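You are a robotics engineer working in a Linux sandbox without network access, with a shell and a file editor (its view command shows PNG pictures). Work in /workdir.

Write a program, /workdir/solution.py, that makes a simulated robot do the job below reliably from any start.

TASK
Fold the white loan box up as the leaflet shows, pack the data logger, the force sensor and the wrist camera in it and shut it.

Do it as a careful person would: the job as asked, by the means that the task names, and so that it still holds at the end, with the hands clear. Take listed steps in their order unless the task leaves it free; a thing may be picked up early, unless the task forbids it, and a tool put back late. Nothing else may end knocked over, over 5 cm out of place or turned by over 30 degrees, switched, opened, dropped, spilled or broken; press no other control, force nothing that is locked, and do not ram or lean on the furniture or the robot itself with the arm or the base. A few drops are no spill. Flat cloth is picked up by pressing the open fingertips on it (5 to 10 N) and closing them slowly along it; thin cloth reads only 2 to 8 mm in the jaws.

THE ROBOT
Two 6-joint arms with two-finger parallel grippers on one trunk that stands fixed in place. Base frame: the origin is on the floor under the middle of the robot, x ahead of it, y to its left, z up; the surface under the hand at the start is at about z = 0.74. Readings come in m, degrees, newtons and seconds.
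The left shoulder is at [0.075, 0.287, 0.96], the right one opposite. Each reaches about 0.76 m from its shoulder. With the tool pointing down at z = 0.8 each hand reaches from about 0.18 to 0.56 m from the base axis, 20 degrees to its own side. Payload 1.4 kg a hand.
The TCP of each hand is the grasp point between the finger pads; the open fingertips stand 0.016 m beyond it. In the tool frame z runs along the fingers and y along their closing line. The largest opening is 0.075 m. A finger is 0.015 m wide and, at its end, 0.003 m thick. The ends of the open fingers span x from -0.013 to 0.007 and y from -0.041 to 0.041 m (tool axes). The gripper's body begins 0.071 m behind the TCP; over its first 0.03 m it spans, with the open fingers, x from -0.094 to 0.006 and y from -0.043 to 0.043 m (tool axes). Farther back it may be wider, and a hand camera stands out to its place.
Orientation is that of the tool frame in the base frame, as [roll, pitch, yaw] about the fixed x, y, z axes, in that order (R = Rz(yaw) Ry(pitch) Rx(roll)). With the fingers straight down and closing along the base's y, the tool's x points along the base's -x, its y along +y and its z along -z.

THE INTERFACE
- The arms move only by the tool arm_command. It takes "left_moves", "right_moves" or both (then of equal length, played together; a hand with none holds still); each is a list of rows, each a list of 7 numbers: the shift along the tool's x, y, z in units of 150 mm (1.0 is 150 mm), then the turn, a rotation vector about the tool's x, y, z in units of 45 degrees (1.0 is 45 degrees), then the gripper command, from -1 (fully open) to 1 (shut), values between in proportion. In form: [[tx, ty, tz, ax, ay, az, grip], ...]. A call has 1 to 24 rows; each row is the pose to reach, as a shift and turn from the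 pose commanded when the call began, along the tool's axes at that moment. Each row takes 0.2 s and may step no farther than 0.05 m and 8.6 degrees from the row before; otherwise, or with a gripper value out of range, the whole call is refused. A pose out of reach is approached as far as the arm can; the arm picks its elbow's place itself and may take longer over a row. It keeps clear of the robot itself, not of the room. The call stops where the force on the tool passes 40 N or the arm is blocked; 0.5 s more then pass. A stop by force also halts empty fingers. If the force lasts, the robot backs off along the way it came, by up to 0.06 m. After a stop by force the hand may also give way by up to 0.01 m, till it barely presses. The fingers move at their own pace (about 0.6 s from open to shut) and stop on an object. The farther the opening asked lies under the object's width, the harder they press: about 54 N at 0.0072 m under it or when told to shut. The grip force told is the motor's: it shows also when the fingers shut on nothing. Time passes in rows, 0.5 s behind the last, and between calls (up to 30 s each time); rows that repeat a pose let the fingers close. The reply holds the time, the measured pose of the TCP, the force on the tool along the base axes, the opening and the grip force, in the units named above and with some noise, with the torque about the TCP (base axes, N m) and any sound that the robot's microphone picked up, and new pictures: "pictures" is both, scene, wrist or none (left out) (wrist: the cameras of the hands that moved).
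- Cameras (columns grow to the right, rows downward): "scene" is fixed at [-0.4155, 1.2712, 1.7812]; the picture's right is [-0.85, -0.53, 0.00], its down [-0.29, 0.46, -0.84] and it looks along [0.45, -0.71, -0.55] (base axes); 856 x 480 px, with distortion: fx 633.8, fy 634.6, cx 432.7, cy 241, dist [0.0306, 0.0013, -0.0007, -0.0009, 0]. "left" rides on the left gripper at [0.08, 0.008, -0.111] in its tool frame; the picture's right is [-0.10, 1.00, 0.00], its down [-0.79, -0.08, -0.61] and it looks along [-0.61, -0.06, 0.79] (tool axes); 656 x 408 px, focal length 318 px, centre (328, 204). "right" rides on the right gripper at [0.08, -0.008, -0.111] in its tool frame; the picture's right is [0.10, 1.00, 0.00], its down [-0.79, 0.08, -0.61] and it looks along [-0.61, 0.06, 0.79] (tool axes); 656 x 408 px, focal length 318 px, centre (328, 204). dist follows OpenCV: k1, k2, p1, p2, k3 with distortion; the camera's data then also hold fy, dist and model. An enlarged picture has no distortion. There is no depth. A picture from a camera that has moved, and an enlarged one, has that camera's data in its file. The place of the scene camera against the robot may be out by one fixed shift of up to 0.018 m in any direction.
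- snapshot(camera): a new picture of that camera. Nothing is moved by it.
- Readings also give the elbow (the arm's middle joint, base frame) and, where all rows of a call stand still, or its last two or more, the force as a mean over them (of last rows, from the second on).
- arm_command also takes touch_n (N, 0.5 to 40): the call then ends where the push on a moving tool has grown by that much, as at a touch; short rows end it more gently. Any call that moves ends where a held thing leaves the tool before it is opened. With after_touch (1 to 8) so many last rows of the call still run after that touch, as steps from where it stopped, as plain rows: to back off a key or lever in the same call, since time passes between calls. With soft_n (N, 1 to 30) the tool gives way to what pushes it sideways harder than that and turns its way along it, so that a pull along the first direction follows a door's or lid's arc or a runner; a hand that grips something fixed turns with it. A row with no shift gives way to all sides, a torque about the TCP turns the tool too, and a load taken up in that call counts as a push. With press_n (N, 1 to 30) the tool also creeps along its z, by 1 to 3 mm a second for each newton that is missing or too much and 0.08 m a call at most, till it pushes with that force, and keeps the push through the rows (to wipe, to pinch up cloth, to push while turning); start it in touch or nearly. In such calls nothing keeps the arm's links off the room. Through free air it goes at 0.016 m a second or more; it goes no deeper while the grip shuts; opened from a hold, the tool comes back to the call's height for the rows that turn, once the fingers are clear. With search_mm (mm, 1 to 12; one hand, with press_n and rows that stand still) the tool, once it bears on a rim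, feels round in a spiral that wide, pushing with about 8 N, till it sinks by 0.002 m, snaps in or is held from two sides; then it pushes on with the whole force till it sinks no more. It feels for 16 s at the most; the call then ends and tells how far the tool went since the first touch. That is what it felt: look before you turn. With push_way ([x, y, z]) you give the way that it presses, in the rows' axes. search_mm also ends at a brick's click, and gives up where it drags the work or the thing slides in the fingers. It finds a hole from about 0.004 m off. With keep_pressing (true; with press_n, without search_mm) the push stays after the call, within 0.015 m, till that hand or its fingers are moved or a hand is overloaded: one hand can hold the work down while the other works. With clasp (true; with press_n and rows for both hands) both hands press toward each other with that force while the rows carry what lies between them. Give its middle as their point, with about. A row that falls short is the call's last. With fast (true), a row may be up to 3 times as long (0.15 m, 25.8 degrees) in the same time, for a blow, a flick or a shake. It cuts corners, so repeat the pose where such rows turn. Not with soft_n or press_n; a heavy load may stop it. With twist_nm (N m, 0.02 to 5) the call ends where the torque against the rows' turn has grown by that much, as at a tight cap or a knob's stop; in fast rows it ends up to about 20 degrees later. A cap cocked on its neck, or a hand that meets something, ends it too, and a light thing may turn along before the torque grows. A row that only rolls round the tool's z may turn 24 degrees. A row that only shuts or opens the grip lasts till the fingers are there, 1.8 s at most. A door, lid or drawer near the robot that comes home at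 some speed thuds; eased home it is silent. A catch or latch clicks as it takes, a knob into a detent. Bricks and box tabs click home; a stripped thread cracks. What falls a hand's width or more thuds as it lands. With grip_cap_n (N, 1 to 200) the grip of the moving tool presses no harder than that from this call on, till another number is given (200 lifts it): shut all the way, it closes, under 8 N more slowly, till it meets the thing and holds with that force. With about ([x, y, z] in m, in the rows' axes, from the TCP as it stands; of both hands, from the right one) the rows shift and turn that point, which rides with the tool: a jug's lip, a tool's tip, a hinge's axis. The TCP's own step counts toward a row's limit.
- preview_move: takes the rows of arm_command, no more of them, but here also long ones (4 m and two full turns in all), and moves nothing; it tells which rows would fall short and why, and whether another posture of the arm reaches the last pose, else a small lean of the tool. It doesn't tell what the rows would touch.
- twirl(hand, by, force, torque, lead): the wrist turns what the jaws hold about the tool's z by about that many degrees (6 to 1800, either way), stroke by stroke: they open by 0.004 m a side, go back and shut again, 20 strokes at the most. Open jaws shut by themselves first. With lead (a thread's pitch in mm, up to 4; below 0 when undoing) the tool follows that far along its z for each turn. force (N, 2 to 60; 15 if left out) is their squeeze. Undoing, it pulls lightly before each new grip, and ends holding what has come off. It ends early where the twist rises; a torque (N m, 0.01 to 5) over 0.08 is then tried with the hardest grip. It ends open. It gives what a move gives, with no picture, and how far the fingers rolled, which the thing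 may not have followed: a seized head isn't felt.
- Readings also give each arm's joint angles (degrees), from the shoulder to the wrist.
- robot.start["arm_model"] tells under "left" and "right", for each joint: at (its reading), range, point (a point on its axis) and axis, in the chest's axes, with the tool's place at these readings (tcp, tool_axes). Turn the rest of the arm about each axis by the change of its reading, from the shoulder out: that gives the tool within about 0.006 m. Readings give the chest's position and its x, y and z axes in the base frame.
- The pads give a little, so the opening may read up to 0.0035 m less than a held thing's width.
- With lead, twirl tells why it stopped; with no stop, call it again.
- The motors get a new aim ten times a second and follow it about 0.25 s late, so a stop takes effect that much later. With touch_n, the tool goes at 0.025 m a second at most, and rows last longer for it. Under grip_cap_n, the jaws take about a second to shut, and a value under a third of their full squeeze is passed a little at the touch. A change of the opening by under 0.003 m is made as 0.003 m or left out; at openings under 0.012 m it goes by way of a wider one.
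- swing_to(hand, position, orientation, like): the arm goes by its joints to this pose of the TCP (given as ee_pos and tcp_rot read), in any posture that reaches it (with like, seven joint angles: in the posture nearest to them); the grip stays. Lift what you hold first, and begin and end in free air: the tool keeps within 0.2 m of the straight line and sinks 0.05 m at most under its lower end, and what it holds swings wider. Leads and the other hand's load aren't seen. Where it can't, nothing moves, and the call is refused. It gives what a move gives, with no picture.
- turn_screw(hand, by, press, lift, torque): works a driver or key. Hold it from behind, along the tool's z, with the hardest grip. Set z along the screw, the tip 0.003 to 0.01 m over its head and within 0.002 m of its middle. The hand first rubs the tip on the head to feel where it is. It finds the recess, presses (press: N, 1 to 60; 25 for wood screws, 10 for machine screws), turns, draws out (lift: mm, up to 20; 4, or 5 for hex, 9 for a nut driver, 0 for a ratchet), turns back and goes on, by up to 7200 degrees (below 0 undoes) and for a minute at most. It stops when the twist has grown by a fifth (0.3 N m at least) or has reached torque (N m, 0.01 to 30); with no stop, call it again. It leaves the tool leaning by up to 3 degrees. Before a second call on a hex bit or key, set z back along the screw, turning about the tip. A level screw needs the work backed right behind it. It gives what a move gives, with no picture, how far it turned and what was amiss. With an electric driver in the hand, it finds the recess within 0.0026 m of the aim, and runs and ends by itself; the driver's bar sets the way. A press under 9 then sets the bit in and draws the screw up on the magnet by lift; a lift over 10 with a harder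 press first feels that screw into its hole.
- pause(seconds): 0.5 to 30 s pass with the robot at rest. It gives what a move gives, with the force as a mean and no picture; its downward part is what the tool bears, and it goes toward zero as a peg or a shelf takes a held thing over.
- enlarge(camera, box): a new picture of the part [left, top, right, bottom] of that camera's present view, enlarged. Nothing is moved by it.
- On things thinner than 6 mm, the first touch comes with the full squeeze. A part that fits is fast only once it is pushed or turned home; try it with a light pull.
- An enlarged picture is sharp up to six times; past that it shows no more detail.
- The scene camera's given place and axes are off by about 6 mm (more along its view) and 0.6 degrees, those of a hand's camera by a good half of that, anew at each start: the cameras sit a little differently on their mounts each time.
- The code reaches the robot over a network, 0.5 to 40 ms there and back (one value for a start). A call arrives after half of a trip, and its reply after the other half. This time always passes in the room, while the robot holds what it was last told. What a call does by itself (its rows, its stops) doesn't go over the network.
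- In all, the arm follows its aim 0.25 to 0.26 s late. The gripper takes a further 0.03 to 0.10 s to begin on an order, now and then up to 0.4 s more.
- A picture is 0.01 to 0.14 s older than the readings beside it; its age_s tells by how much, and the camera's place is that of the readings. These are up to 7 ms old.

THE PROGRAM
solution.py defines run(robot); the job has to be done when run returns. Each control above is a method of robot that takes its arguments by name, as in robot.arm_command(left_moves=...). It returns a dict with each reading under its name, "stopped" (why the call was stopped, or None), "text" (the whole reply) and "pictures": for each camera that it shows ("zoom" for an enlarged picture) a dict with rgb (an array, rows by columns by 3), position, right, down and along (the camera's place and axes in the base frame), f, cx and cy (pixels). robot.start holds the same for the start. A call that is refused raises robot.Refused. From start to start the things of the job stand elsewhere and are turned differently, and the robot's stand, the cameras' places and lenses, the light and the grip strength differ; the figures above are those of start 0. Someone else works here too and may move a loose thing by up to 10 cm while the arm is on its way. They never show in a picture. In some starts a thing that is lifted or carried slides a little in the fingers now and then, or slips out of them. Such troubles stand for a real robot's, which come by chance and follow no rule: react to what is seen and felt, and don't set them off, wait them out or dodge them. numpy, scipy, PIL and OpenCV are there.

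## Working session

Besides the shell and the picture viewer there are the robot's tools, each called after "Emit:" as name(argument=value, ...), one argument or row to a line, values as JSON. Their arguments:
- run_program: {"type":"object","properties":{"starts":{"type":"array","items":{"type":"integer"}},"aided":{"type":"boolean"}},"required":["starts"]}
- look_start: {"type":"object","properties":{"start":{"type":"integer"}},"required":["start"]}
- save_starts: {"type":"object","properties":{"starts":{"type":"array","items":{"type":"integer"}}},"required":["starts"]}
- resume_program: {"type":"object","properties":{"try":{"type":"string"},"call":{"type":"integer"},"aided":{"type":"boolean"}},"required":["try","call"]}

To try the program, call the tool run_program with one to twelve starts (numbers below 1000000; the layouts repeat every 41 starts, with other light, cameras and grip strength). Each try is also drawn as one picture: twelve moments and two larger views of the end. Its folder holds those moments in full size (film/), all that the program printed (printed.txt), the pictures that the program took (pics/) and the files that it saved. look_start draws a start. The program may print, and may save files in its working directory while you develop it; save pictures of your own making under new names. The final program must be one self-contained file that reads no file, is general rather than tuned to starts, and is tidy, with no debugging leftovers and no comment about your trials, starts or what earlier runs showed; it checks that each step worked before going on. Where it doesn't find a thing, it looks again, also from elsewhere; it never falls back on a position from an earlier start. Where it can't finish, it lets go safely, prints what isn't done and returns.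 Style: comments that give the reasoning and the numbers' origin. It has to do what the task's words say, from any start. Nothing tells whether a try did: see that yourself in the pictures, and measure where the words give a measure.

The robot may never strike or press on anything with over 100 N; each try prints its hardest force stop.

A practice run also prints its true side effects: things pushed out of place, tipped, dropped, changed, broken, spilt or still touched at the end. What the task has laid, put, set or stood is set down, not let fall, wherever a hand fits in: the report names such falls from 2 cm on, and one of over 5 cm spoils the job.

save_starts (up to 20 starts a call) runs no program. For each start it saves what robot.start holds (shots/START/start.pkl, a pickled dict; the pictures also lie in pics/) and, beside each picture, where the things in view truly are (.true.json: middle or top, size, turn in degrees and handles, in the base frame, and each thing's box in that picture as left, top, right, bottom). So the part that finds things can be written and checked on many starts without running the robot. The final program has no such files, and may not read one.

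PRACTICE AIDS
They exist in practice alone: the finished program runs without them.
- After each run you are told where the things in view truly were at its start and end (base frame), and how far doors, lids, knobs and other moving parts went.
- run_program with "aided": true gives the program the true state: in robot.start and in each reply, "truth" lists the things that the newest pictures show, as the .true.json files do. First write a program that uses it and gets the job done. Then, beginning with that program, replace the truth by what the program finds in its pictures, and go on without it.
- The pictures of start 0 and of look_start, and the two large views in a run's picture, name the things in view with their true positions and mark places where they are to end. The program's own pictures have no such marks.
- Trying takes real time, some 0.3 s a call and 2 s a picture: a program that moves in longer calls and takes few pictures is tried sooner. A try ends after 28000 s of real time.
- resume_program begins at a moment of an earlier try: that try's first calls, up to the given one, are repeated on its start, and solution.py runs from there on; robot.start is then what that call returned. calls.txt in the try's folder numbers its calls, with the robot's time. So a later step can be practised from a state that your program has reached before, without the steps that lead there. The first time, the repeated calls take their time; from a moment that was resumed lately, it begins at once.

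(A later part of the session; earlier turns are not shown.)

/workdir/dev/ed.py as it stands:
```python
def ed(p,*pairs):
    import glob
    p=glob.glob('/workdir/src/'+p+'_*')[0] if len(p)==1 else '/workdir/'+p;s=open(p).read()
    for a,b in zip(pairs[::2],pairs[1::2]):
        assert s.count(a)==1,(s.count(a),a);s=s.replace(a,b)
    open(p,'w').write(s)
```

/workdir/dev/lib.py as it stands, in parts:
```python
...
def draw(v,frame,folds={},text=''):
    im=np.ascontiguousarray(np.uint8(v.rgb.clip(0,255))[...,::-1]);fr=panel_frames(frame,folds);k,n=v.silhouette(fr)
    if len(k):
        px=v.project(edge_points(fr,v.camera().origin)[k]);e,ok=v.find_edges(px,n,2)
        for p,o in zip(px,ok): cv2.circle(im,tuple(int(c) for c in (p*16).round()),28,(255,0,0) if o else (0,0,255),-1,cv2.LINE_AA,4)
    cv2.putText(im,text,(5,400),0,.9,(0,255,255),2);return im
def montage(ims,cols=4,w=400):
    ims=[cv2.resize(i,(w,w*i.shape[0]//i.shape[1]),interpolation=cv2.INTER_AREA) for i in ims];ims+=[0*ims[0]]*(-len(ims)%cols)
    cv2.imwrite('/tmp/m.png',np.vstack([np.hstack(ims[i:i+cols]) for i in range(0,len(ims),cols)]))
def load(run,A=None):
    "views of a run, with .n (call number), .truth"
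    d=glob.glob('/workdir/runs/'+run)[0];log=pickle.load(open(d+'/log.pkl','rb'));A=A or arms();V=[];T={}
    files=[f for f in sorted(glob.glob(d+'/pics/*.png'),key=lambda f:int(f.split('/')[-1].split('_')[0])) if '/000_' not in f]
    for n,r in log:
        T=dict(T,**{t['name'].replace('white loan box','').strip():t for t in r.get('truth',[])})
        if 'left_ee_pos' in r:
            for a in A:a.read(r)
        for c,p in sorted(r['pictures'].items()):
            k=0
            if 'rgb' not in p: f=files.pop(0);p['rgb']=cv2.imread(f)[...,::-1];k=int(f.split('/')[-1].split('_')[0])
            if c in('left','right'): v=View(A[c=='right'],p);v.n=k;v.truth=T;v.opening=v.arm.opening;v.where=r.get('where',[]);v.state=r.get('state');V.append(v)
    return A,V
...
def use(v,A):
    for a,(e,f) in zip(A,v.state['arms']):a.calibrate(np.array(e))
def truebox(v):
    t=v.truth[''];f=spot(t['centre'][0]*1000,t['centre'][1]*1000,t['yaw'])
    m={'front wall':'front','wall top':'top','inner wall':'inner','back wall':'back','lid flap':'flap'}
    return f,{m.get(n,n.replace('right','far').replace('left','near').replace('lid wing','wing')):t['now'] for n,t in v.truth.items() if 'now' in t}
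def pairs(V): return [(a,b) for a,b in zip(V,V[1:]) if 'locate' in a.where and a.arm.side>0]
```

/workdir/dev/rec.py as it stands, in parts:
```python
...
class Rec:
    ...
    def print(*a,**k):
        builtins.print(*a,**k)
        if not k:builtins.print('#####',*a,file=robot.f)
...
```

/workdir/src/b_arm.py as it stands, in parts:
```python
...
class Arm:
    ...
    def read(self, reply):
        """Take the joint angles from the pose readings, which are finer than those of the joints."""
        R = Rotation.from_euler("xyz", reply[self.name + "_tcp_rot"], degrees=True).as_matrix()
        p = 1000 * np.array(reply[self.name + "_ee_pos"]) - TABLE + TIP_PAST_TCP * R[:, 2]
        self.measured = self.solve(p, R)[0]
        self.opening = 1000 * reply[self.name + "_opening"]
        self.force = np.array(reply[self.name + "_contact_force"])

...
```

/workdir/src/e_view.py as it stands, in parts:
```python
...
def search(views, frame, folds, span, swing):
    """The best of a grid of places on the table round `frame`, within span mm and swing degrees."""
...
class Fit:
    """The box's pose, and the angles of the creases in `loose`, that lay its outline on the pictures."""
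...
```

Emit:
run_program(
  starts=[48,45,44,60,79,28,16,0],
  aided=true,
)

```text
start 48: the program ran to its end; ended at 595 s after 383 calls; force stops 0; side effects: none; picture: runs/067_start48/film.png
truly, at the start (base frame, m): white loan box middle [0.417, 0.23, 0.741], turned 22.0 degrees; data logger middle [0.548, -0.026, 0.75], turned -18.0 degrees; white loan box inside top [0.416, 0.231, 0.743], turned 22.0 degrees; force sensor middle [0.464, -0.225, 0.75], turned -74.0 degrees; wrist camera middle [0.409, -0.051, 0.75], turned 137.0 degrees; white loan box left side middle [0.314, 0.188, 0.741], turned to 0.0 degrees (shut 90.0, open 0.0); white loan box left back ear middle [0.274, 0.286, 0.741], turned to 0.0 degrees (shut 90.0, open 0.0); white loan box back wall middle [0.377, 0.328, 0.741], turned to -0.0 degrees (shut 90.0, open 0.0); white loan box left front ear middle [0.355, 0.088, 0.741], turned to -0.0 degrees (shut 90.0, open 0.0); white loan box left lid wing middle [0.244, 0.387, 0.741], turned to 0.0 degrees (shut 90.0, open 0.0); white loan box front wall middle [0.457, 0.131, 0.741], turned to -0.0 degrees (shut 90.0, open 0.0); white loan box lid middle [0.339, 0.422, 0.741], turned to -0.0 degrees (shut 90.0, open 0.0); white loan box wall top middle [0.468, 0.105, 0.741], turned to -0.0 degrees (shut 90.0, open 0.0); white loan box right side middle [0.52, 0.272, 0.741], turned to -0.0 degrees (shut 90.0, open 0.0); white loan box right back ear middle [0.48, 0.37, 0.741], turned to 0.0 degrees (shut 90.0, open 0.0); white loan box inner wall middle [0.478, 0.08, 0.741], turned to -0.0 degrees (shut 90.0, open 0.0)
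truly, at the end (base frame, m): white loan box middle [0.391, 0.072, 0.742], turned -3.0 degrees; data logger middle [0.505, -0.319, 0.75], turned 0.0 degrees; white loan box inside top [0.391, 0.073, 0.743], turned -3.0 degrees; force sensor middle [0.309, -0.317, 0.75], turned -84.0 degrees; wrist camera middle [0.408, -0.321, 0.75], turned 90.0 degrees; white loan box wall top middle [0.383, -0.062, 0.742], turned to 0.1 degrees (shut 90.0, open 0.0); white loan box front wall middle [0.385, -0.035, 0.742], turned to 0.0 degrees (shut 90.0, open 0.0); white loan box right front ear middle [0.475, -0.041, 0.766], turned to -1.0 degrees (shut 90.0, open 0.0); white loan box left back ear middle [0.287, 0.184, 0.747], turned to 1.0 degrees (shut 90.0, open 0.0); white loan box inner wall middle [0.381, -0.09, 0.742], turned to 0.1 degrees (shut 90.0, open 0.0); white loan box back wall middle [0.398, 0.178, 0.742], turned to -0.0 degrees (shut 90.0, open 0.0); white loan box left lid wing middle [0.303, 0.288, 0.742], turned to 1.4 degrees (shut 90.0, open 0.0); white loan box lid middle [0.404, 0.278, 0.741], turned to 0.0 degrees (shut 90.0, open 0.0); white loan box left side middle [0.281, 0.078, 0.746], turned to 10.7 degrees (shut 90.0, open 0.0); white loan box left front ear middle [0.274, -0.029, 0.747], turned to 1.1 degrees (shut 90.0, open 0.0); white loan box right side middle [0.481, 0.066, 0.766], turned to 81.6 degrees (shut 90.0, open 0.0)
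truly, parts that move: white loan box left side turns from 90 (shut) to 0 (open) degrees: 0 at the start, -0.1 to 27.8 on the way, 10.7 at the end; white loan box left back ear turns from 90 (shut) to 0 (open) degrees: 0 at the start, -0.2 to 1.2 on the way, 1 at the end; white loan box back wall turns from 90 (shut) to 0 (open) degrees: -0 at the start, -0.6 to 12.1 on the way, -0 at the end; white loan box left front ear turns from 90 (shut) to 0 (open) degrees: -0 at the start, -0 to 1.5 on the way, 1.1 at the end; white loan box left lid wing turns from 90 (shut) to 0 (open) degrees: 0 at the start, 0 to 1.4 on the way, 1.4 at the end; white loan box front wall turns from 90 (shut) to 0 (open) degrees: -0 at the start, -0.3 to 2.6 on the way, 0 at the end; white loan box lid turns from 90 (shut) to 0 (open) degrees: -0 at the start, -0 to 0.8 on the way, 0 at the end; white loan box wall top turns from 90 (shut) to 0 (open) degrees: -0 at the start, -0.1 to 0.1 on the way, 0.1 at the end
Could not fold the sides: the near side is not in the jaws, which read 0.0 mm
Could not fold the sides: the near side is not in the jaws, which read 0.0 mm
Could not fold the sides: the near side is not in the jaws, which read 0.0 mm
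Could not fold the sides: the near side is not in the jaws, which read 0.0 mm
Could not fold the sides: the near side is not in the jaws, which read 0.0 mm
Could not fold the sides: the near side is not in the jaws, which read 0.0 mm
Could not fold the sides: the near side is not in the jaws, which read 0.0 mm
Not done: fold the sides, fold the ears, roll the front wall, fold the wings, fold the flap, stand the back wall up, pack the instruments, shut the box

start 45: the program ran to its end; ended at 1244 s after 693 calls; force stops 0; side effects: none; picture: runs/067_start45/film.png
truly, at the start (base frame, m): white loan box middle [0.369, 0.035, 0.741], turned 4.0 degrees; data logger middle [0.492, -0.329, 0.75], turned -32.0 degrees; white loan box inside top [0.369, 0.036, 0.743], turned 4.0 degrees; force sensor middle [0.393, -0.226, 0.75], turned -33.0 degrees; wrist camera middle [0.626, -0.217, 0.75], turned 170.0 degrees; white loan box left side middle [0.258, 0.028, 0.741], turned to 0.0 degrees (shut 90.0, open 0.0); white loan box left back ear middle [0.252, 0.133, 0.741], turned to 0.0 degrees (shut 90.0, open 0.0); white loan box back wall middle [0.362, 0.141, 0.741], turned to -0.0 degrees (shut 90.0, open 0.0); white loan box left front ear middle [0.265, -0.079, 0.741], turned to -0.0 degrees (shut 90.0, open 0.0); white loan box front wall middle [0.376, -0.071, 0.741], turned to -0.0 degrees (shut 90.0, open 0.0); white loan box inner wall middle [0.379, -0.127, 0.741], turned to 0.0 degrees (shut 90.0, open 0.0); white loan box left lid wing middle [0.255, 0.238, 0.741], turned to 0.0 degrees (shut 90.0, open 0.0); white loan box wall top middle [0.377, -0.099, 0.741], turned to -0.0 degrees (shut 90.0, open 0.0); white loan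 box lid middle [0.356, 0.242, 0.741], turned to 0.0 degrees (shut 90.0, open 0.0); white loan box right side middle [0.48, 0.042, 0.741], turned to 0.0 degrees (shut 90.0, open 0.0); white loan box right back ear middle [0.473, 0.147, 0.741], turned to 0.0 degrees (shut 90.0, open 0.0)
truly, at the end (base frame, m): white loan box middle [0.387, -0.308, 0.741], turned 10.0 degrees; data logger middle [0.345, -0.257, 0.753], turned 12.0 degrees; white loan box inside top [0.387, -0.306, 0.743], turned 10.0 degrees; force sensor middle [0.411, -0.264, 0.753], turned -21.0 degrees; wrist camera middle [0.341, -0.317, 0.753], turned -172.0 degrees; white loan box left side middle [0.301, -0.322, 0.766], turned to 89.2 degrees (shut 90.0, open 0.0); white loan box left lid wing middle [0.278, -0.166, 0.83], turned to 86.2 degrees (shut 90.0, open 0.0); white loan box wall top middle [0.4, -0.385, 0.791], turned to 89.6 degrees (shut 90.0, open 0.0); white loan box left back ear middle [0.314, -0.237, 0.766], turned to 83.0 degrees (shut 90.0, open 0.0); white loan box lid flap middle [0.352, -0.105, 0.899], turned to 58.6 degrees (shut 90.0, open 0.0); white loan box inner wall middle [0.399, -0.381, 0.766], turned to 89.6 degrees (shut 90.0, open 0.0); white loan box lid middle [0.358, -0.139, 0.817], turned to 42.6 degrees (shut 90.0, open 0.0); white loan box front wall middle [0.401, -0.388, 0.766], turned to 89.4 degrees (shut 90.0, open 0.0); white loan box back wall middle [0.369, -0.204, 0.747], turned to 13.9 degrees (shut 90.0, open 0.0); white loan box right back ear middle [0.432, -0.218, 0.766], turned to 84.7 degrees (shut 90.0, open 0.0); white loan box right lid wing middle [0.444, -0.138, 0.83], turned to 81.3 degrees (shut 90.0, open 0.0)
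truly, parts that move: white loan box left side turns from 90 (shut) to 0 (open) degrees: 0 at the start, 0 to 139.4 on the way, 89.2 at the end; white loan box left back ear turns from 90 (shut) to 0 (open) degrees: 0 at the start, -6.9 to 144.4 on the way, 83 at the end; white loan box back wall turns from 90 (shut) to 0 (open) degrees: -0 at the start, -1.9 to 34.9 on the way, 13.9 at the end; white loan box left front ear turns from 90 (shut) to 0 (open) degrees: -0 at the start, -6.7 to 145.6 on the way, 89.6 at the end; white loan box front wall turns from 90 (shut) to 0 (open) degrees: -0 at the start, -3 to 90.6 on the way, 89.4 at the end; white loan box inner wall turns from 90 (shut) to 0 (open) degrees: 0 at the start, 0 to 108.4 on the way, 89.6 at the end; white loan box left lid wing turns from 90 (shut) to 0 (open) degrees: 0 at the start, 0 to 146.8 on the way, 86.2 at the end; white loan box wall top turns from 90 (shut) to 0 (open) degrees: -0 at the start, -0 to 96.5 on the way, 89.6 at the end
Could not roll the front wall: the box is not seen in the shape that it should have
Could not roll the front wall: stopped in row 1 (right hand): the arm was blocked; the commanded pose is now the measured one
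Could not shut the box: the box is not seen in the shape that it should have
Could not shut the box: the box is not seen in the shape that it should have
Could not shut the box: the box is not seen in the shape that it should have
Could not shut the box: the box is not seen in the shape that it should have
Could not shut the box: the box is not seen in the shape that it should have
Not done: shut the box

start 44: the program ran to its end; ended at 1085 s after 620 calls; force stops 0; side effects: loan box front is still touched; loan box inner is still touched; picture: runs/067_start44/film.png
truly, at the start (base frame, m): white loan box middle [0.526, 0.044, 0.741], turned 28.0 degrees; data logger middle [0.763, -0.241, 0.75], turned -121.0 degrees; white loan box inside top [0.525, 0.045, 0.743], turned 28.0 degrees; force sensor middle [0.64, -0.189, 0.75], turned -62.0 degrees; wrist camera middle [0.544, -0.261, 0.75], turned 53.0 degrees; white loan box left back ear middle [0.378, 0.085, 0.741], turned to 0.0 degrees (shut 90.0, open 0.0); white loan box left lid wing middle [0.338, 0.182, 0.741], turned to 0.0 degrees (shut 90.0, open 0.0); white loan box left side middle [0.428, -0.009, 0.741], turned to 0.0 degrees (shut 90.0, open 0.0); white loan box left front ear middle [0.478, -0.103, 0.741], turned to -0.0 degrees (shut 90.0, open 0.0); white loan box back wall middle [0.476, 0.137, 0.741], turned to -0.0 degrees (shut 90.0, open 0.0); white loan box lid middle [0.428, 0.227, 0.741], turned to 0.0 degrees (shut 90.0, open 0.0); white loan box wall top middle [0.589, -0.075, 0.741], turned to -0.0 degrees (shut 90.0, open 0.0); white loan box front wall middle [0.576, -0.05, 0.741], turned to -0.0 degrees (shut 90.0, open 0.0); white loan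 box inner wall middle [0.602, -0.099, 0.741], turned to 0.0 degrees (shut 90.0, open 0.0); white loan box lid flap middle [0.383, 0.312, 0.741], turned to 0.0 degrees (shut 90.0, open 0.0); white loan box right back ear middle [0.574, 0.189, 0.741], turned to 0.0 degrees (shut 90.0, open 0.0)
truly, at the end (base frame, m): white loan box middle [0.396, 0.02, 0.785], turned 3.0 degrees; data logger middle [0.412, -0.392, 0.75], turned 180.0 degrees; white loan box inside top [0.396, 0.022, 0.787], turned 3.0 degrees; force sensor middle [0.454, -0.31, 0.75], turned -72.0 degrees; wrist camera middle [0.355, -0.313, 0.75], turned 91.0 degrees; white loan box inner wall middle [0.399, -0.034, 0.836], turned to 103.5 degrees (shut 90.0, open 0.0); white loan box front wall middle [0.4, -0.057, 0.826], turned to 86.3 degrees (shut 90.0, open 0.0); white loan box wall top middle [0.399, -0.051, 0.853], turned to 32.1 degrees (shut 90.0, open 0.0); white loan box left front ear middle [0.341, -0.055, 0.827], turned to 89.2 degrees (shut 90.0, open 0.0); white loan box right front ear middle [0.458, -0.049, 0.827], turned to 89.2 degrees (shut 90.0, open 0.0); white loan box left side middle [0.308, 0.021, 0.809], turned to 86.9 degrees (shut 90.0, open 0.0); white loan box right side middle [0.484, 0.029, 0.81], turned to 86.9 degrees (shut 90.0, open 0.0); white loan box left back ear middle [0.332, 0.101, 0.794], turned to 84.3 degrees (shut 90.0, open 0.0); white loan box right back ear middle [0.453, 0.107, 0.795], turned to 83.9 degrees (shut 90.0, open 0.0); white loan box back wall middle [0.391, 0.124, 0.765], turned to 2.9 degrees (shut 90.0, open 0.0); white loan box lid flap middle [0.382, 0.32, 0.744], turned to 0.2 degrees (shut 90.0, open 0.0)
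truly, parts that move: white loan box left back ear turns from 90 (shut) to 0 (open) degrees: 0 at the start, -4.2 to 145 on the way, 84.3 at the end; white loan box left lid wing turns from 90 (shut) to 0 (open) degrees: 0 at the start, 0 to 1.4 on the way, 1.1 at the end; white loan box left side turns from 90 (shut) to 0 (open) degrees: 0 at the start, -0.1 to 137.4 on the way, 86.9 at the end; white loan box left front ear turns from 90 (shut) to 0 (open) degrees: -0 at the start, -4 to 145.6 on the way, 89.2 at the end; white loan box back wall turns from 90 (shut) to 0 (open) degrees: -0 at the start, -2.7 to 12.4 on the way, 2.9 at the end; white loan box lid turns from 90 (shut) to 0 (open) degrees: 0 at the start, -0.3 to 2.2 on the way, -0 at the end; white loan box wall top turns from 90 (shut) to 0 (open) degrees: -0 at the start, -6 to 98.3 on the way, 32.1 at the end; white loan box front wall turns from 90 (shut) to 0 (open) degrees: -0 at the start, -3.3 to 90.6 on the way, 86.3 at the end
Could not make room: the wrist camera is not in the jaws, which read 0.0 mm
Could not roll the front wall: the box is not seen in the shape that it should have
Could not roll the front wall: stopped in row 1 (right hand): the arm was blocked; the commanded pose is now the measured one
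Could not roll the front wall: stopped in row 1 (right hand): the arm was blocked; the commanded pose is now the measured one
Could not roll the front wall: stopped in row 1 (right hand): the arm was blocked; the commanded pose is now the measured one
Could not roll the front wall: stopped in row 1 (right hand): the arm was blocked; the commanded pose is now the measured one
Could not roll the front wall: stopped in row 1 (right hand): the arm was blocked; the commanded pose is now the measured one
Could not roll the front wall: stopped in row 1 (right hand): the arm was blocked; the commanded pose is now the measured one
Not done: roll the front wall, fold the wings, fold the flap, stand the back wall up, pack the instruments, shut the box

start 60: the program ran to its end; ended at 1119 s after 622 calls; force stops 0; side effects: none; picture: runs/067_start60/film.png
truly, at the start (base frame, m): white loan box middle [0.392, 0.133, 0.741], turned 162.0 degrees; data logger middle [0.295, -0.381, 0.75], turned 129.0 degrees; white loan box inside top [0.391, 0.131, 0.743], turned 162.0 degrees; force sensor middle [0.412, -0.36, 0.75], turned 136.0 degrees; wrist camera middle [0.245, -0.225, 0.75], turned 30.0 degrees; white loan box right back ear middle [0.253, 0.067, 0.741], turned to 0.0 degrees (shut 90.0, open 0.0); white loan box right lid wing middle [0.229, -0.035, 0.741], turned to 0.0 degrees (shut 90.0, open 0.0); white loan box back wall middle [0.358, 0.032, 0.741], turned to -0.0 degrees (shut 90.0, open 0.0); white loan box right side middle [0.286, 0.168, 0.741], turned to 0.0 degrees (shut 90.0, open 0.0); white loan box lid flap middle [0.296, -0.156, 0.741], turned to 0.0 degrees (shut 90.0, open 0.0); white loan box lid middle [0.326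, -0.064, 0.741], turned to 0.0 degrees (shut 90.0, open 0.0); white loan box left back ear middle [0.464, -0.003, 0.741], turned to 0.0 degrees (shut 90.0, open 0.0); white loan box left lid wing middle [0.421, -0.099, 0.741], turned to 0.0 degrees (shut 90.0, open 0.0); white loan box right front ear middle [0.32, 0.27, 0.741], turned to -0.0 degrees (shut 90.0, open 0.0); white loan box left side middle [0.497, 0.098, 0.741], turned to 0.0 degrees (shut 90.0, open 0.0); white loan box front wall middle [0.425, 0.233, 0.741], turned to -0.0 degrees (shut 90.0, open 0.0)
truly, at the end (base frame, m): white loan box wall top middle [0.371, -0.069, 0.791], turned to 84.9 degrees (shut 90.0, open 0.0); white loan box front wall middle [0.371, -0.072, 0.766], turned to 89.4 degrees (shut 90.0, open 0.0); white loan box inner wall middle [0.371, -0.065, 0.767], turned to 94.2 degrees (shut 90.0, open 0.0); white loan box lid flap middle [0.371, -0.061, 0.77], turned to 87.0 degrees (shut 90.0, open 0.0); white loan box lid middle [0.371, 0.017, 0.79], turned to 92.6 degrees (shut 90.0, open 0.0); white loan box left lid wing middle [0.288, 0.013, 0.772], turned to 87.7 degrees (shut 90.0, open 0.0); white loan box left side middle [0.284, 0.009, 0.766], turned to 89.2 degrees (shut 90.0, open 0.0); white loan box back wall middle [0.37, 0.092, 0.766], turned to 87.4 degrees (shut 90.0, open 0.0); white loan box right side middle [0.458, 0.01, 0.766], turned to 89.2 degrees (shut 90.0, open 0.0); leaflet middle [0.708, 0.133, 0.873], turned -94.0 degrees
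truly, parts that move: white loan box right back ear turns from 90 (shut) to 0 (open) degrees: 0 at the start, -7.7 to 144.9 on the way, 89.4 at the end; white loan box right lid wing turns from 90 (shut) to 0 (open) degrees: 0 at the start, 0 to 145.5 on the way, 87.7 at the end; white loan box back wall turns from 90 (shut) to 0 (open) degrees: -0 at the start, -4.7 to 90.5 on the way, 87.4 at the end; white loan box right side turns from 90 (shut) to 0 (open) degrees: 0 at the start, 0 to 139.7 on the way, 89.2 at the end; white loan box lid flap turns from 90 (shut) to 0 (open) degrees: 0 at the start, 0 to 108.1 on the way, 87 at the end; white loan box lid turns from 90 (shut) to 0 (open) degrees: 0 at the start, -2.5 to 92.6 on the way, 92.6 at the end; white loan box left back ear turns from 90 (shut) to 0 (open) degrees: 0 at the start, -5.8 to 144.4 on the way, 89.4 at the end; white loan box left lid wing turns from 90 (shut) to 0 (open) degrees: 0 at the start, 0 to 147.6 on the way, 87.7 at the end
Could not fold the sides: the far side is not in the jaws, which read 0.0 mm
Could not roll the front wall: the box is not seen in the shape that it should have
Could not roll the front wall: the box is not seen in the shape that it should have
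Could not roll the front wall: stopped in row 1 (right hand): the arm was blocked; the commanded pose is now the measured one
The box is folded, packed and shut.

start 79: the program ran to its end; ended at 466 s after 333 calls; force stops 0; side effects: none; picture: runs/067_start79/film.png
truly, at the start (base frame, m): white loan box middle [0.295, 0.141, 0.741], turned 7.0 degrees; data logger middle [0.421, -0.122, 0.75], turned -44.0 degrees; white loan box inside top [0.295, 0.142, 0.743], turned 7.0 degrees; force sensor middle [0.406, -0.245, 0.75], turned 41.0 degrees; wrist camera middle [0.328, -0.134, 0.75], turned 58.0 degrees; white loan box front wall middle [0.308, 0.035, 0.741], turned to -0.0 degrees (shut 90.0, open 0.0); white loan box right side middle [0.405, 0.154, 0.741], turned to 0.0 degrees (shut 90.0, open 0.0); white loan box wall top middle [0.311, 0.008, 0.741], turned to -0.0 degrees (shut 90.0, open 0.0); white loan box right front ear middle [0.418, 0.048, 0.741], turned to -0.0 degrees (shut 90.0, open 0.0); white loan box left side middle [0.185, 0.127, 0.741], turned to 0.0 degrees (shut 90.0, open 0.0); white loan box inner wall middle [0.315, -0.02, 0.741], turned to 0.0 degrees (shut 90.0, open 0.0); white loan box back wall middle [0.282, 0.246, 0.741], turned to -0.0 degrees (shut 90.0, open 0.0); white loan box left front ear middle [0.198, 0.02, 0.741], turned to -0.0 degrees (shut 90.0, open 0.0); white loan box right back ear middle [0.392, 0.259, 0.741], turned to 0.0 degrees (shut 90.0, open 0.0); leaflet middle [0.594, 0.185, 0.873], turned -87.0 degrees; white loan box lid middle [0.27, 0.346, 0.741], turned to 0.0 degrees (shut 90.0, open 0.0)
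truly, at the end (base frame, m): white loan box middle [0.339, 0.077, 0.742], turned -2.0 degrees; data logger middle [0.473, -0.33, 0.75], turned -1.0 degrees; white loan box inside top [0.339, 0.079, 0.743], turned -2.0 degrees; force sensor middle [0.373, -0.326, 0.75], turned 32.0 degrees; wrist camera middle [0.275, -0.324, 0.75], turned -1.0 degrees; white loan box right front ear middle [0.446, -0.035, 0.742], turned to 0.1 degrees (shut 90.0, open 0.0); white loan box left back ear middle [0.232, 0.187, 0.742], turned to 0.0 degrees (shut 90.0, open 0.0); white loan box left lid wing middle [0.246, 0.291, 0.742], turned to 0.1 degrees (shut 90.0, open 0.0); white loan box left side middle [0.228, 0.081, 0.742], turned to 0.0 degrees (shut 90.0, open 0.0); white loan box back wall middle [0.343, 0.183, 0.742], turned to -0.0 degrees (shut 90.0, open 0.0); white loan box wall top middle [0.334, -0.057, 0.742], turned to 0.1 degrees (shut 90.0, open 0.0); white loan box front wall middle [0.335, -0.029, 0.742], turned to 0.0 degrees (shut 90.0, open 0.0); white loan box inner wall middle [0.333, -0.085, 0.742], turned to -0.0 degrees (shut 90.0, open 0.0); white loan box right side middle [0.45, 0.072, 0.742], turned to 0.0 degrees (shut 90.0, open 0.0); white loan box lid middle [0.347, 0.284, 0.741], turned to 0.0 degrees (shut 90.0, open 0.0); white loan box left front ear middle [0.224, -0.026, 0.742], turned to 0.0 degrees (shut 90.0, open 0.0)
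truly, parts that move: white loan box front wall turns from 90 (shut) to 0 (open) degrees: -0 at the start, -0 to -0 on the way, 0 at the end; white loan box right side turns from 90 (shut) to 0 (open) degrees: 0 at the start, 0 to 0 on the way, 0 at the end; white loan box wall top turns from 90 (shut) to 0 (open) degrees: -0 at the start, -0 to 0.1 on the way, 0.1 at the end; white loan box right front ear turns from 90 (shut) to 0 (open) degrees: -0 at the start, -0 to 0.1 on the way, 0.1 at the end; white loan box left side turns from 90 (shut) to 0 (open) degrees: 0 at the start, 0 to 0 on the way, 0 at the end; white loan box inner wall turns from 90 (shut) to 0 (open) degrees: 0 at the start, 0 to 0 on the way, -0 at the end; white loan box back wall turns from 90 (shut) to 0 (open) degrees: -0 at the start, -0 to -0 on the way, -0 at the end; white loan box left front ear turns from 90 (shut) to 0 (open) degrees: -0 at the start, -0 to -0 on the way, 0 at the end
Could not fold the sides: a move fell short
Could not fold the sides: a move fell short
Could not fold the sides: a move fell short
Could not fold the sides: a move fell short
Could not fold the sides: a move fell short
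Could not fold the sides: a move fell short
Could not fold the sides: a move fell short
Could not fold the sides: a move fell short
Not done: fold the sides, fold the ears, roll the front wall, fold the wings, fold the flap, stand the back wall up, pack the instruments, shut the box

start 28: the program ran to its end; ended at 598 s after 370 calls; force stops 0; side effects: none; picture: runs/067_start28/film.png
truly, at the start (base frame, m): white loan box middle [0.519, 0.081, 0.741], turned 6.0 degrees; data logger middle [0.543, -0.216, 0.75], turned -112.0 degrees; white loan box inside top [0.519, 0.083, 0.743], turned 6.0 degrees; force sensor middle [0.746, -0.304, 0.75], turned 38.0 degrees; wrist camera middle [0.467, -0.217, 0.75], turned -79.0 degrees; white loan box left side middle [0.408, 0.07, 0.741], turned to 0.0 degrees (shut 90.0, open 0.0); white loan box left back ear middle [0.398, 0.175, 0.741], turned to 0.0 degrees (shut 90.0, open 0.0); white loan box left front ear middle [0.419, -0.037, 0.741], turned to -0.0 degrees (shut 90.0, open 0.0); white loan box left lid wing middle [0.397, 0.28, 0.741], turned to 0.0 degrees (shut 90.0, open 0.0); white loan box back wall middle [0.508, 0.187, 0.741], turned to -0.0 degrees (shut 90.0, open 0.0); white loan box front wall middle [0.53, -0.025, 0.741], turned to -0.0 degrees (shut 90.0, open 0.0); white loan box wall top middle [0.532, -0.052, 0.741], turned to -0.0 degrees (shut 90.0, open 0.0); white loan box lid middle [0.498, 0.287, 0.741], turned to 0.0 degrees (shut 90.0, open 0.0); white loan box inner wall middle [0.535, -0.08, 0.741], turned to 0.0 degrees (shut 90.0, open 0.0)
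truly, at the end (base frame, m): white loan box middle [0.394, 0.055, 0.742], turned 2.0 degrees; data logger middle [0.457, -0.322, 0.75], turned 180.0 degrees; white loan box inside top [0.394, 0.057, 0.743], turned 2.0 degrees; force sensor middle [0.412, -0.403, 0.75], turned 123.0 degrees; wrist camera middle [0.363, -0.322, 0.75], turned -91.0 degrees; white loan box wall top middle [0.398, -0.079, 0.742], turned to 1.2 degrees (shut 90.0, open 0.0); white loan box front wall middle [0.397, -0.051, 0.742], turned to 0.0 degrees (shut 90.0, open 0.0); white loan box inner wall middle [0.399, -0.106, 0.742], turned to 0.1 degrees (shut 90.0, open 0.0); white loan box right front ear middle [0.488, -0.049, 0.766], turned to -1.2 degrees (shut 90.0, open 0.0); white loan box left back ear middle [0.28, 0.158, 0.741], turned to 0.1 degrees (shut 90.0, open 0.0); white loan box back wall middle [0.391, 0.162, 0.741], turned to -0.0 degrees (shut 90.0, open 0.0); white loan box left lid wing middle [0.287, 0.263, 0.742], turned to 1.3 degrees (shut 90.0, open 0.0); white loan box lid middle [0.388, 0.263, 0.741], turned to 0.0 degrees (shut 90.0, open 0.0); white loan box left front ear middle [0.287, -0.055, 0.737], turned to -7.3 degrees (shut 90.0, open 0.0); white loan box right side middle [0.484, 0.058, 0.766], turned to 81.8 degrees (shut 90.0, open 0.0); white loan box left side middle [0.283, 0.052, 0.741], turned to -1.0 degrees (shut 90.0, open 0.0)
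truly, parts that move: white loan box left side turns from 90 (shut) to 0 (open) degrees: 0 at the start, -15.4 to 19.9 on the way, -1 at the end; white loan box left back ear turns from 90 (shut) to 0 (open) degrees: 0 at the start, -0.2 to 0.1 on the way, 0.1 at the end; white loan box left front ear turns from 90 (shut) to 0 (open) degrees: -0 at the start, -24.7 to 1.6 on the way, -7.3 at the end; white loan box left lid wing turns from 90 (shut) to 0 (open) degrees: 0 at the start, 0 to 1.3 on the way, 1.3 at the end; white loan box back wall turns from 90 (shut) to 0 (open) degrees: -0 at the start, -1.7 to 11.8 on the way, -0 at the end; white loan box front wall turns from 90 (shut) to 0 (open) degrees: -0 at the start, -0.4 to 2.6 on the way, 0 at the end; white loan box wall top turns from 90 (shut) to 0 (open) degrees: -0 at the start, -0 to 1.2 on the way, 1.2 at the end; white loan box lid turns from 90 (shut) to 0 (open) degrees: 0 at the start, -0.7 to 1.4 on the way, 0 at the end
Could not fold the sides: the near side is not in the jaws, which read 0.0 mm
Could not fold the sides: the near side is not in the jaws, which read 0.0 mm
Could not fold the sides: the near side is not in the jaws, which read 0.0 mm
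Could not fold the sides: the near side is not in the jaws, which read 0.0 mm
Could not fold the sides: the near side is not in the jaws, which read 0.0 mm
Could not fold the sides: the near side is not in the jaws, which read 0.0 mm
Could not fold the sides: the near side is not in the jaws, which read 0.0 mm
Not done: fold the sides, fold the ears, roll the front wall, fold the wings, fold the flap, stand the back wall up, pack the instruments, shut the box

start 16: the program ran to its end; ended at 696 s after 414 calls; force stops 0; side effects: none; picture: runs/067_start16/film.png
truly, at the start (base frame, m): white loan box middle [0.334, 0.103, 0.741], turned 10.0 degrees; data logger middle [0.529, -0.105, 0.75], turned -102.0 degrees; white loan box inside top [0.333, 0.105, 0.743], turned 10.0 degrees; force sensor middle [0.498, -0.236, 0.75], turned 10.0 degrees; wrist camera middle [0.345, -0.191, 0.75], turned 170.0 degrees; white loan box left side middle [0.224, 0.084, 0.741], turned to 0.0 degrees (shut 90.0, open 0.0); white loan box inner wall middle [0.362, -0.056, 0.741], turned to 0.0 degrees (shut 90.0, open 0.0); white loan box left front ear middle [0.243, -0.022, 0.741], turned to -0.0 degrees (shut 90.0, open 0.0); white loan box wall top middle [0.357, -0.029, 0.741], turned to -0.0 degrees (shut 90.0, open 0.0); white loan box left back ear middle [0.206, 0.188, 0.741], turned to 0.0 degrees (shut 90.0, open 0.0); white loan box front wall middle [0.352, -0.002, 0.741], turned to -0.0 degrees (shut 90.0, open 0.0); white loan box back wall middle [0.315, 0.208, 0.741], turned to -0.0 degrees (shut 90.0, open 0.0); white loan box right side middle [0.443, 0.123, 0.741], turned to 0.0 degrees (shut 90.0, open 0.0); white loan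 box right front ear middle [0.462, 0.017, 0.741], turned to -0.0 degrees (shut 90.0, open 0.0); white loan box left lid wing middle [0.197, 0.292, 0.741], turned to 0.0 degrees (shut 90.0, open 0.0); white loan box right back ear middle [0.424, 0.227, 0.741], turned to 0.0 degrees (shut 90.0, open 0.0)
truly, at the end (base frame, m): white loan box middle [0.372, 0.058, 0.742], turned 1.0 degrees; data logger middle [0.48, -0.314, 0.75], turned -179.0 degrees; white loan box inside top [0.372, 0.06, 0.743], turned 1.0 degrees; force sensor middle [0.384, -0.312, 0.75], turned 3.0 degrees; wrist camera middle [0.294, -0.316, 0.75], turned -179.0 degrees; white loan box lid flap middle [0.365, 0.361, 0.742], turned to 0.2 degrees (shut 90.0, open 0.0); white loan box left lid wing middle [0.267, 0.266, 0.742], turned to 1.4 degrees (shut 90.0, open 0.0); white loan box lid middle [0.368, 0.265, 0.742], turned to -0.0 degrees (shut 90.0, open 0.0); white loan box inner wall middle [0.376, -0.074, 0.804], turned to 1.4 degrees (shut 90.0, open 0.0); white loan box wall top middle [0.375, -0.057, 0.782], turned to 1.4 degrees (shut 90.0, open 0.0); white loan box right lid wing middle [0.468, 0.271, 0.742], turned to 1.2 degrees (shut 90.0, open 0.0); white loan box front wall middle [0.375, -0.04, 0.76], turned to 50.1 degrees (shut 90.0, open 0.0); white loan box left back ear middle [0.308, 0.137, 0.77], turned to 85.1 degrees (shut 90.0, open 0.0); white loan box left front ear middle [0.313, -0.024, 0.77], turned to 85.9 degrees (shut 90.0, open 0.0); white loan box back wall middle [0.37, 0.164, 0.742], turned to 0.0 degrees (shut 90.0, open 0.0); white loan box right back ear middle [0.433, 0.14, 0.769], turned to 85.0 degrees (shut 90.0, open 0.0)
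truly, parts that move: white loan box left side turns from 90 (shut) to 0 (open) degrees: 0 at the start, 0 to 139.2 on the way, 81.8 at the end; white loan box inner wall turns from 90 (shut) to 0 (open) degrees: 0 at the start, 0 to 6.6 on the way, 1.4 at the end; white loan box left front ear turns from 90 (shut) to 0 (open) degrees: -0 at the start, -6.7 to 145.7 on the way, 85.9 at the end; white loan box wall top turns from 90 (shut) to 0 (open) degrees: -0 at the start, -0 to 7.8 on the way, 1.4 at the end; white loan box left back ear turns from 90 (shut) to 0 (open) degrees: 0 at the start, -6.8 to 144.6 on the way, 85.1 at the end; white loan box front wall turns from 90 (shut) to 0 (open) degrees: -0 at the start, -3.1 to 89.9 on the way, 50.1 at the end; white loan box back wall turns from 90 (shut) to 0 (open) degrees: -0 at the start, -3.6 to 11.1 on the way, 0 at the end; white loan box right side turns from 90 (shut) to 0 (open) degrees: 0 at the start, 0 to 139.3 on the way, 82.3 at the end
Could not roll the front wall: the box is not seen in the shape that it should have
Could not roll the front wall: the box is not seen in the shape that it should have
Could not roll the front wall: the box is not seen in the shape that it should have
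Could not roll the front wall: the box is not seen in the shape that it should have
Could not roll the front wall: the box is not seen in the shape that it should have
Could not roll the front wall: the box is not seen in the shape that it should have
Could not roll the front wall: the box is not seen in the shape that it should have
Not done: roll the front wall, fold the wings, fold the flap, stand the back wall up, pack the instruments, shut the box

start 0: the program ran to its end; ended at 695 s after 415 calls; force stops 0; side effects: none; picture: runs/067_start0/film.png
truly, at the start (base frame, m): white loan box middle [0.365, 0.086, 0.741], turned -8.0 degrees; data logger middle [0.431, -0.354, 0.75], turned 45.0 degrees; white loan box inside top [0.365, 0.087, 0.743], turned -8.0 degrees; force sensor middle [0.475, -0.188, 0.75], turned -117.0 degrees; wrist camera middle [0.233, -0.109, 0.75], turned 72.0 degrees; white loan box left side middle [0.255, 0.102, 0.741], turned to 0.0 degrees (shut 90.0, open 0.0); white loan box left front ear middle [0.24, -0.005, 0.741], turned to -0.0 degrees (shut 90.0, open 0.0); white loan box left back ear middle [0.271, 0.206, 0.741], turned to 0.0 degrees (shut 90.0, open 0.0); white loan box front wall middle [0.35, -0.019, 0.741], turned to -0.0 degrees (shut 90.0, open 0.0); white loan box back wall middle [0.38, 0.191, 0.741], turned to -0.0 degrees (shut 90.0, open 0.0); white loan box wall top middle [0.346, -0.047, 0.741], turned to -0.0 degrees (shut 90.0, open 0.0); white loan box inner wall middle [0.342, -0.074, 0.741], turned to 0.0 degrees (shut 90.0, open 0.0); white loan box right side middle [0.475, 0.07, 0.741], turned to 0.0 degrees (shut 90.0, open 0.0); white loan box left lid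 wing middle [0.296, 0.309, 0.741], turned to 0.0 degrees (shut 90.0, open 0.0); white loan box right front ear middle [0.459, -0.037, 0.741], turned to -0.0 degrees (shut 90.0, open 0.0); white loan box lid middle [0.395, 0.291, 0.741], turned to 0.0 degrees (shut 90.0, open 0.0)
truly, at the end (base frame, m): white loan box middle [0.371, 0.062, 0.742], turned -2.0 degrees; data logger middle [0.431, -0.354, 0.75], turned 45.0 degrees; white loan box inside top [0.371, 0.064, 0.743], turned -2.0 degrees; force sensor middle [0.34, -0.4, 0.75], turned -132.0 degrees; wrist camera middle [0.28, -0.32, 0.75], turned 0.0 degrees; white loan box lid flap middle [0.38, 0.366, 0.742], turned to 0.0 degrees (shut 90.0, open 0.0); white loan box left lid wing middle [0.277, 0.276, 0.742], turned to 1.4 degrees (shut 90.0, open 0.0); white loan box lid middle [0.377, 0.269, 0.742], turned to -0.0 degrees (shut 90.0, open 0.0); white loan box inner wall middle [0.367, -0.069, 0.804], turned to 1.4 degrees (shut 90.0, open 0.0); white loan box right lid wing middle [0.478, 0.27, 0.742], turned to 1.3 degrees (shut 90.0, open 0.0); white loan box wall top middle [0.368, -0.053, 0.782], turned to 1.4 degrees (shut 90.0, open 0.0); white loan box left back ear middle [0.311, 0.144, 0.77], turned to 85.4 degrees (shut 90.0, open 0.0); white loan box back wall middle [0.374, 0.168, 0.742], turned to 0.0 degrees (shut 90.0, open 0.0); white loan box front wall middle [0.368, -0.035, 0.76], turned to 50.2 degrees (shut 90.0, open 0.0); white loan box left front ear middle [0.308, -0.016, 0.77], turned to 85.5 degrees (shut 90.0, open 0.0); white loan box right back ear middle [0.436, 0.141, 0.769], turned to 84.9 degrees (shut 90.0, open 0.0)
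truly, parts that move: white loan box left side turns from 90 (shut) to 0 (open) degrees: 0 at the start, 0 to 139.3 on the way, 81.8 at the end; white loan box left front ear turns from 90 (shut) to 0 (open) degrees: -0 at the start, -6.7 to 145 on the way, 85.5 at the end; white loan box left back ear turns from 90 (shut) to 0 (open) degrees: 0 at the start, -6.8 to 144.9 on the way, 85.4 at the end; white loan box front wall turns from 90 (shut) to 0 (open) degrees: -0 at the start, -3.4 to 90 on the way, 50.2 at the end; white loan box back wall turns from 90 (shut) to 0 (open) degrees: -0 at the start, -2.6 to 9.5 on the way, 0 at the end; white loan box wall top turns from 90 (shut) to 0 (open) degrees: -0 at the start, -0 to 7.9 on the way, 1.4 at the end; white loan box inner wall turns from 90 (shut) to 0 (open) degrees: 0 at the start, 0 to 6.7 on the way, 1.4 at the end; white loan box right side turns from 90 (shut) to 0 (open) degrees: 0 at the start, 0 to 139.9 on the way, 82.7 at the end
Could not roll the front wall: the box is not seen in the shape that it should have
Could not roll the front wall: the box is not seen in the shape that it should have
Could not roll the front wall: the box is not seen in the shape that it should have
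Could not roll the front wall: the box is not seen in the shape that it should have
Could not roll the front wall: the box is not seen in the shape that it should have
Could not roll the front wall: the box is not seen in the shape that it should have
Could not roll the front wall: the box is not seen in the shape that it should have
Not done: roll the front wall, fold the wings, fold the flap, stand the back wall up, pack the instruments, shut the box
```

```bash
cd /workdir; for r in 16 0 60; do echo == $r; grep -m1 -B14 'Could not roll' runs/067_start$r/trace.txt | grep fit | cut -c1-150; done
```

```text
== 16
   fit 263 61 [377.  50.   0.] 0
   fit 253 72 front:0 top:0 inner:0 [377.  50.   0.] 0
   fit 259 38 front:25 top:0 inner:0 [377.  50.   0.] 0
   fit 264 58 top:0 inner:0 [377.  50.   0.] 0
   fit 249 61 top:50 inner:35 [377.  50.   0.] 0 front=44 top=47 inner=33
   fit 254 56 top:50 inner:10 [377.  50.   0.] 0 front=43 top=43 inner=4
   fit 255 50 front:20 top:50 inner:35 [377.  50.   0.] 0 front=18
   fit 263 61 [377.  50.   0.] 0
   fit 253 72 front:0 top:0 inner:0 [377.  50.   0.] 0
   fit 259 38 front:25 top:0 inner:0 [377.  50.   0.] 0
   fit 264 58 top:0 inner:0 [377.  50.   0.] 0
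   fit 249 61 top:50 inner:35 [377.  50.   0.] 0 front=44 top=47 inner=33
   fit 254 56 top:50 inner:10 [377.  50.   0.] 0 front=43 top=43 inner=4
   fit 255 50 front:20 top:50 inner:35 [377.  50.   0.] 0 front=18
== 0
   fit 256 55 [371.  62.   0.] -2 front=54
   fit 234 67 front:0 top:0 inner:0 [372.  62.   0.] -1 ns=80 front=3
   fit 240 73 front:25 top:0 inner:0 [371.  62.   0.] -2 ns=79 front=34 top=4 inner=3
   fit 247 55 top:0 inner:0 [371.  62.   0.] -2 front=53 top=2 inner=2
   fit 239 59 top:50 inner:35 [371.  62.   0.] -2
   fit 240 58 top:50 inner:10 [371.  62.   0.] -2 front=43 top=41 inner=2
   fit 254 65 front:20 top:50 inner:35 [371.  62.   0.] -2 front=23
   fit 255 56 [371.  62.   0.] -2 front=53
   fit 222 65 front:0 top:0 inner:0 [371.  62.   0.] -2 ns=79 front=3
   fit 236 86 front:25 top:0 inner:0 [372.  62.   0.] -1 ns=80 front=36 top=5 inner=4
   fit 261 54 top:0 inner:0 [371.  62.   0.] -2 front=52 top=2 inner=2
   fit 241 59 top:50 inner:35 [371.  62.   0.] -2 front=46
   fit 240 61 top:50 inner:10 [371.  62.   0.] -2 front=43 top=42 inner=3
   fit 254 47 front:20 top:50 inner:35 [371.  62.   0.] -2 front=23
== 60
   fit 188 45 [366.  64.  -0.] 5 ns=79 front=52
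   fit 182 72 front:0 top:0 inner:0 [367.  64.  -0.] 5 ns=78
   fit 180 42 front:25 top:0 inner:0 [366.  64.  -0.] 5 ns=78
   fit 192 46 top:0 inner:0 [366.  64.  -0.] 5 ns=79 top=3 inner=3
   fit 179 55 top:50 inner:35 [367.  64.  -0.] 5 ns=78 top=57 inner=42
   fit 176 53 top:50 inner:10 [366.  64.  -0.] 5 ns=79 front=44 top=46 inner=7
   fit 180 59 front:20 top:50 inner:35 [367.  64.  -0.] 5 ns=78
   fit 189 46 [366.  64.  -0.] 5 ns=79 front=52
   fit 189 75 front:0 top:0 inner:0 [367.  64.  -0.] 5 ns=78
   fit 183 45 front:25 top:0 inner:0 [367.  64.  -0.] 5 ns=78
   fit 186 48 top:0 inner:0 [366.  64.  -0.] 5 ns=79 top=2 inner=2
   fit 179 54 top:50 inner:35 [367.  64.  -0.] 5 ns=78 top=58 inner=42
   fit 179 53 top:50 inner:10 [366.  64.  -0.] 5 ns=79 front=42 top=45 inner=6
   fit 191 61 front:20 top:50 inner:35 [367.  64.  -0.] 5 ns=78
```

View /workdir/runs/067_start60/film.png

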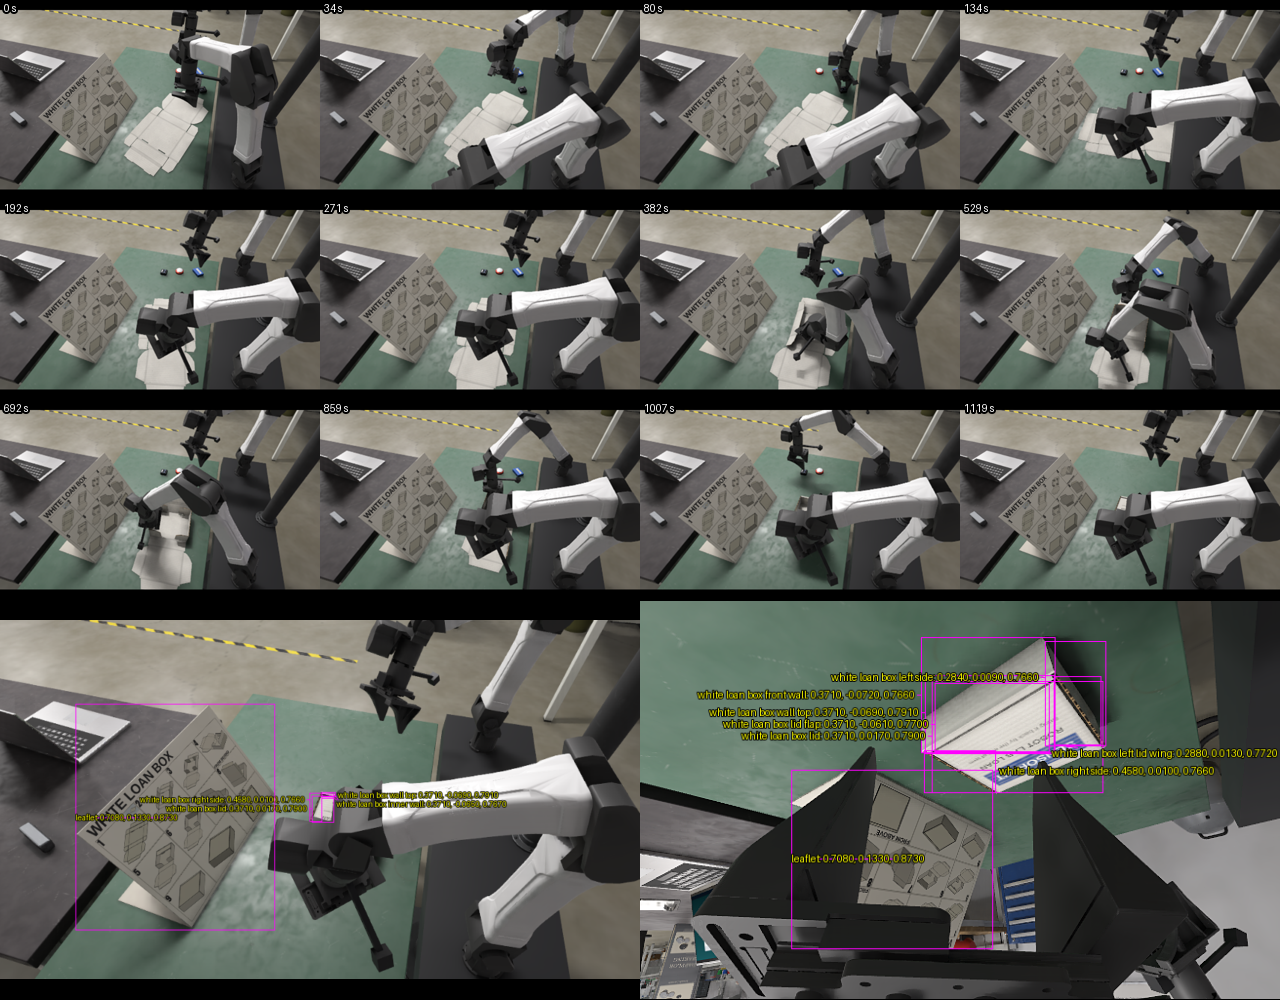

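```bash
cd /workdir; rm -f /tmp/m.png; cat > dev/t14.py <<'E'
# t14.py "run:call" ... : the locate pair following that call, with the true-fold fit overlay
exec(open('/workdir/dev/lib.py').read())
ims=[]
for arg in sys.argv[1:]:
    run,n=arg.split(':');A,V=load(run);P=next(p for p in pairs(V) if p[0].n>=int(n))
    use(P[0],A);st=P[0].state;fo=st['plain']['folds'];f,t=truebox(P[0]);t={k:t.get(k,fo[k]) for k in fo}
    for v in P:v.bare=st['plain']['near_edge']+15,st['plain']['leaflet']-15
    F=Fit(P,search(P,f,t,24,8),t,loose=list(t));print(P[0].n,F.hits,F.against)
    ims+=[draw(v,F.frame,F.folds) for v in P]
montage(ims,2,560)
E
a=$(grep -m1 -A3 'fold_front/raise_front.*\(fw=50\|fw=49\)\|swing_front.*fw=50' runs/067_start16/trace.txt | head -1 | cut -d' ' -f1);b=$(grep -m1 'swing_front.*fw=50' runs/067_start0/trace.txt | cut -d' ' -f1); echo $a $b; python3 dev/t14.py 067_start16:$a 067_start0:$b
```

```text
300 301
305 268 1
303 290 0
```

View /tmp/m.png

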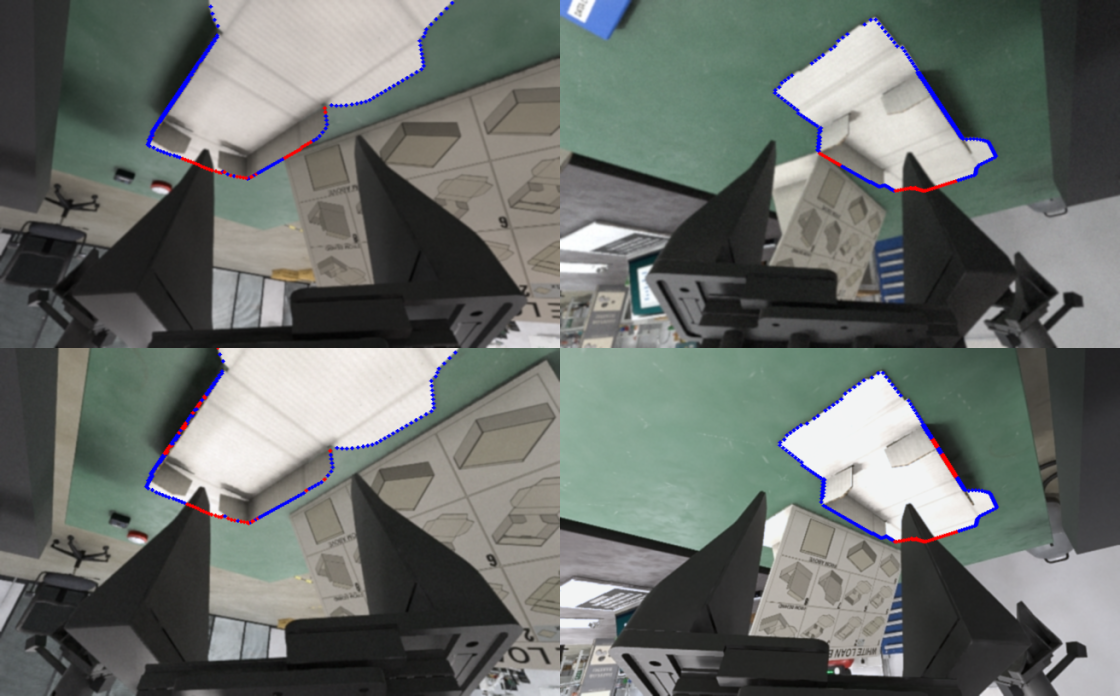

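```bash
cd /workdir; rm -f /tmp/m.png; python3 - <<'E'
exec(open('/workdir/dev/ed.py').read())
ed('dev/lib.py','    for n,r in log:\n','    for i,(n,r) in enumerate(log):\n','v.n=k;',"v.n=i+log[0][1].get('offset',0);v.file=k;")
E
python3 dev/t14.py 067_start16:300 067_start0:301
```

```text
305 208 50
306 225 48
```

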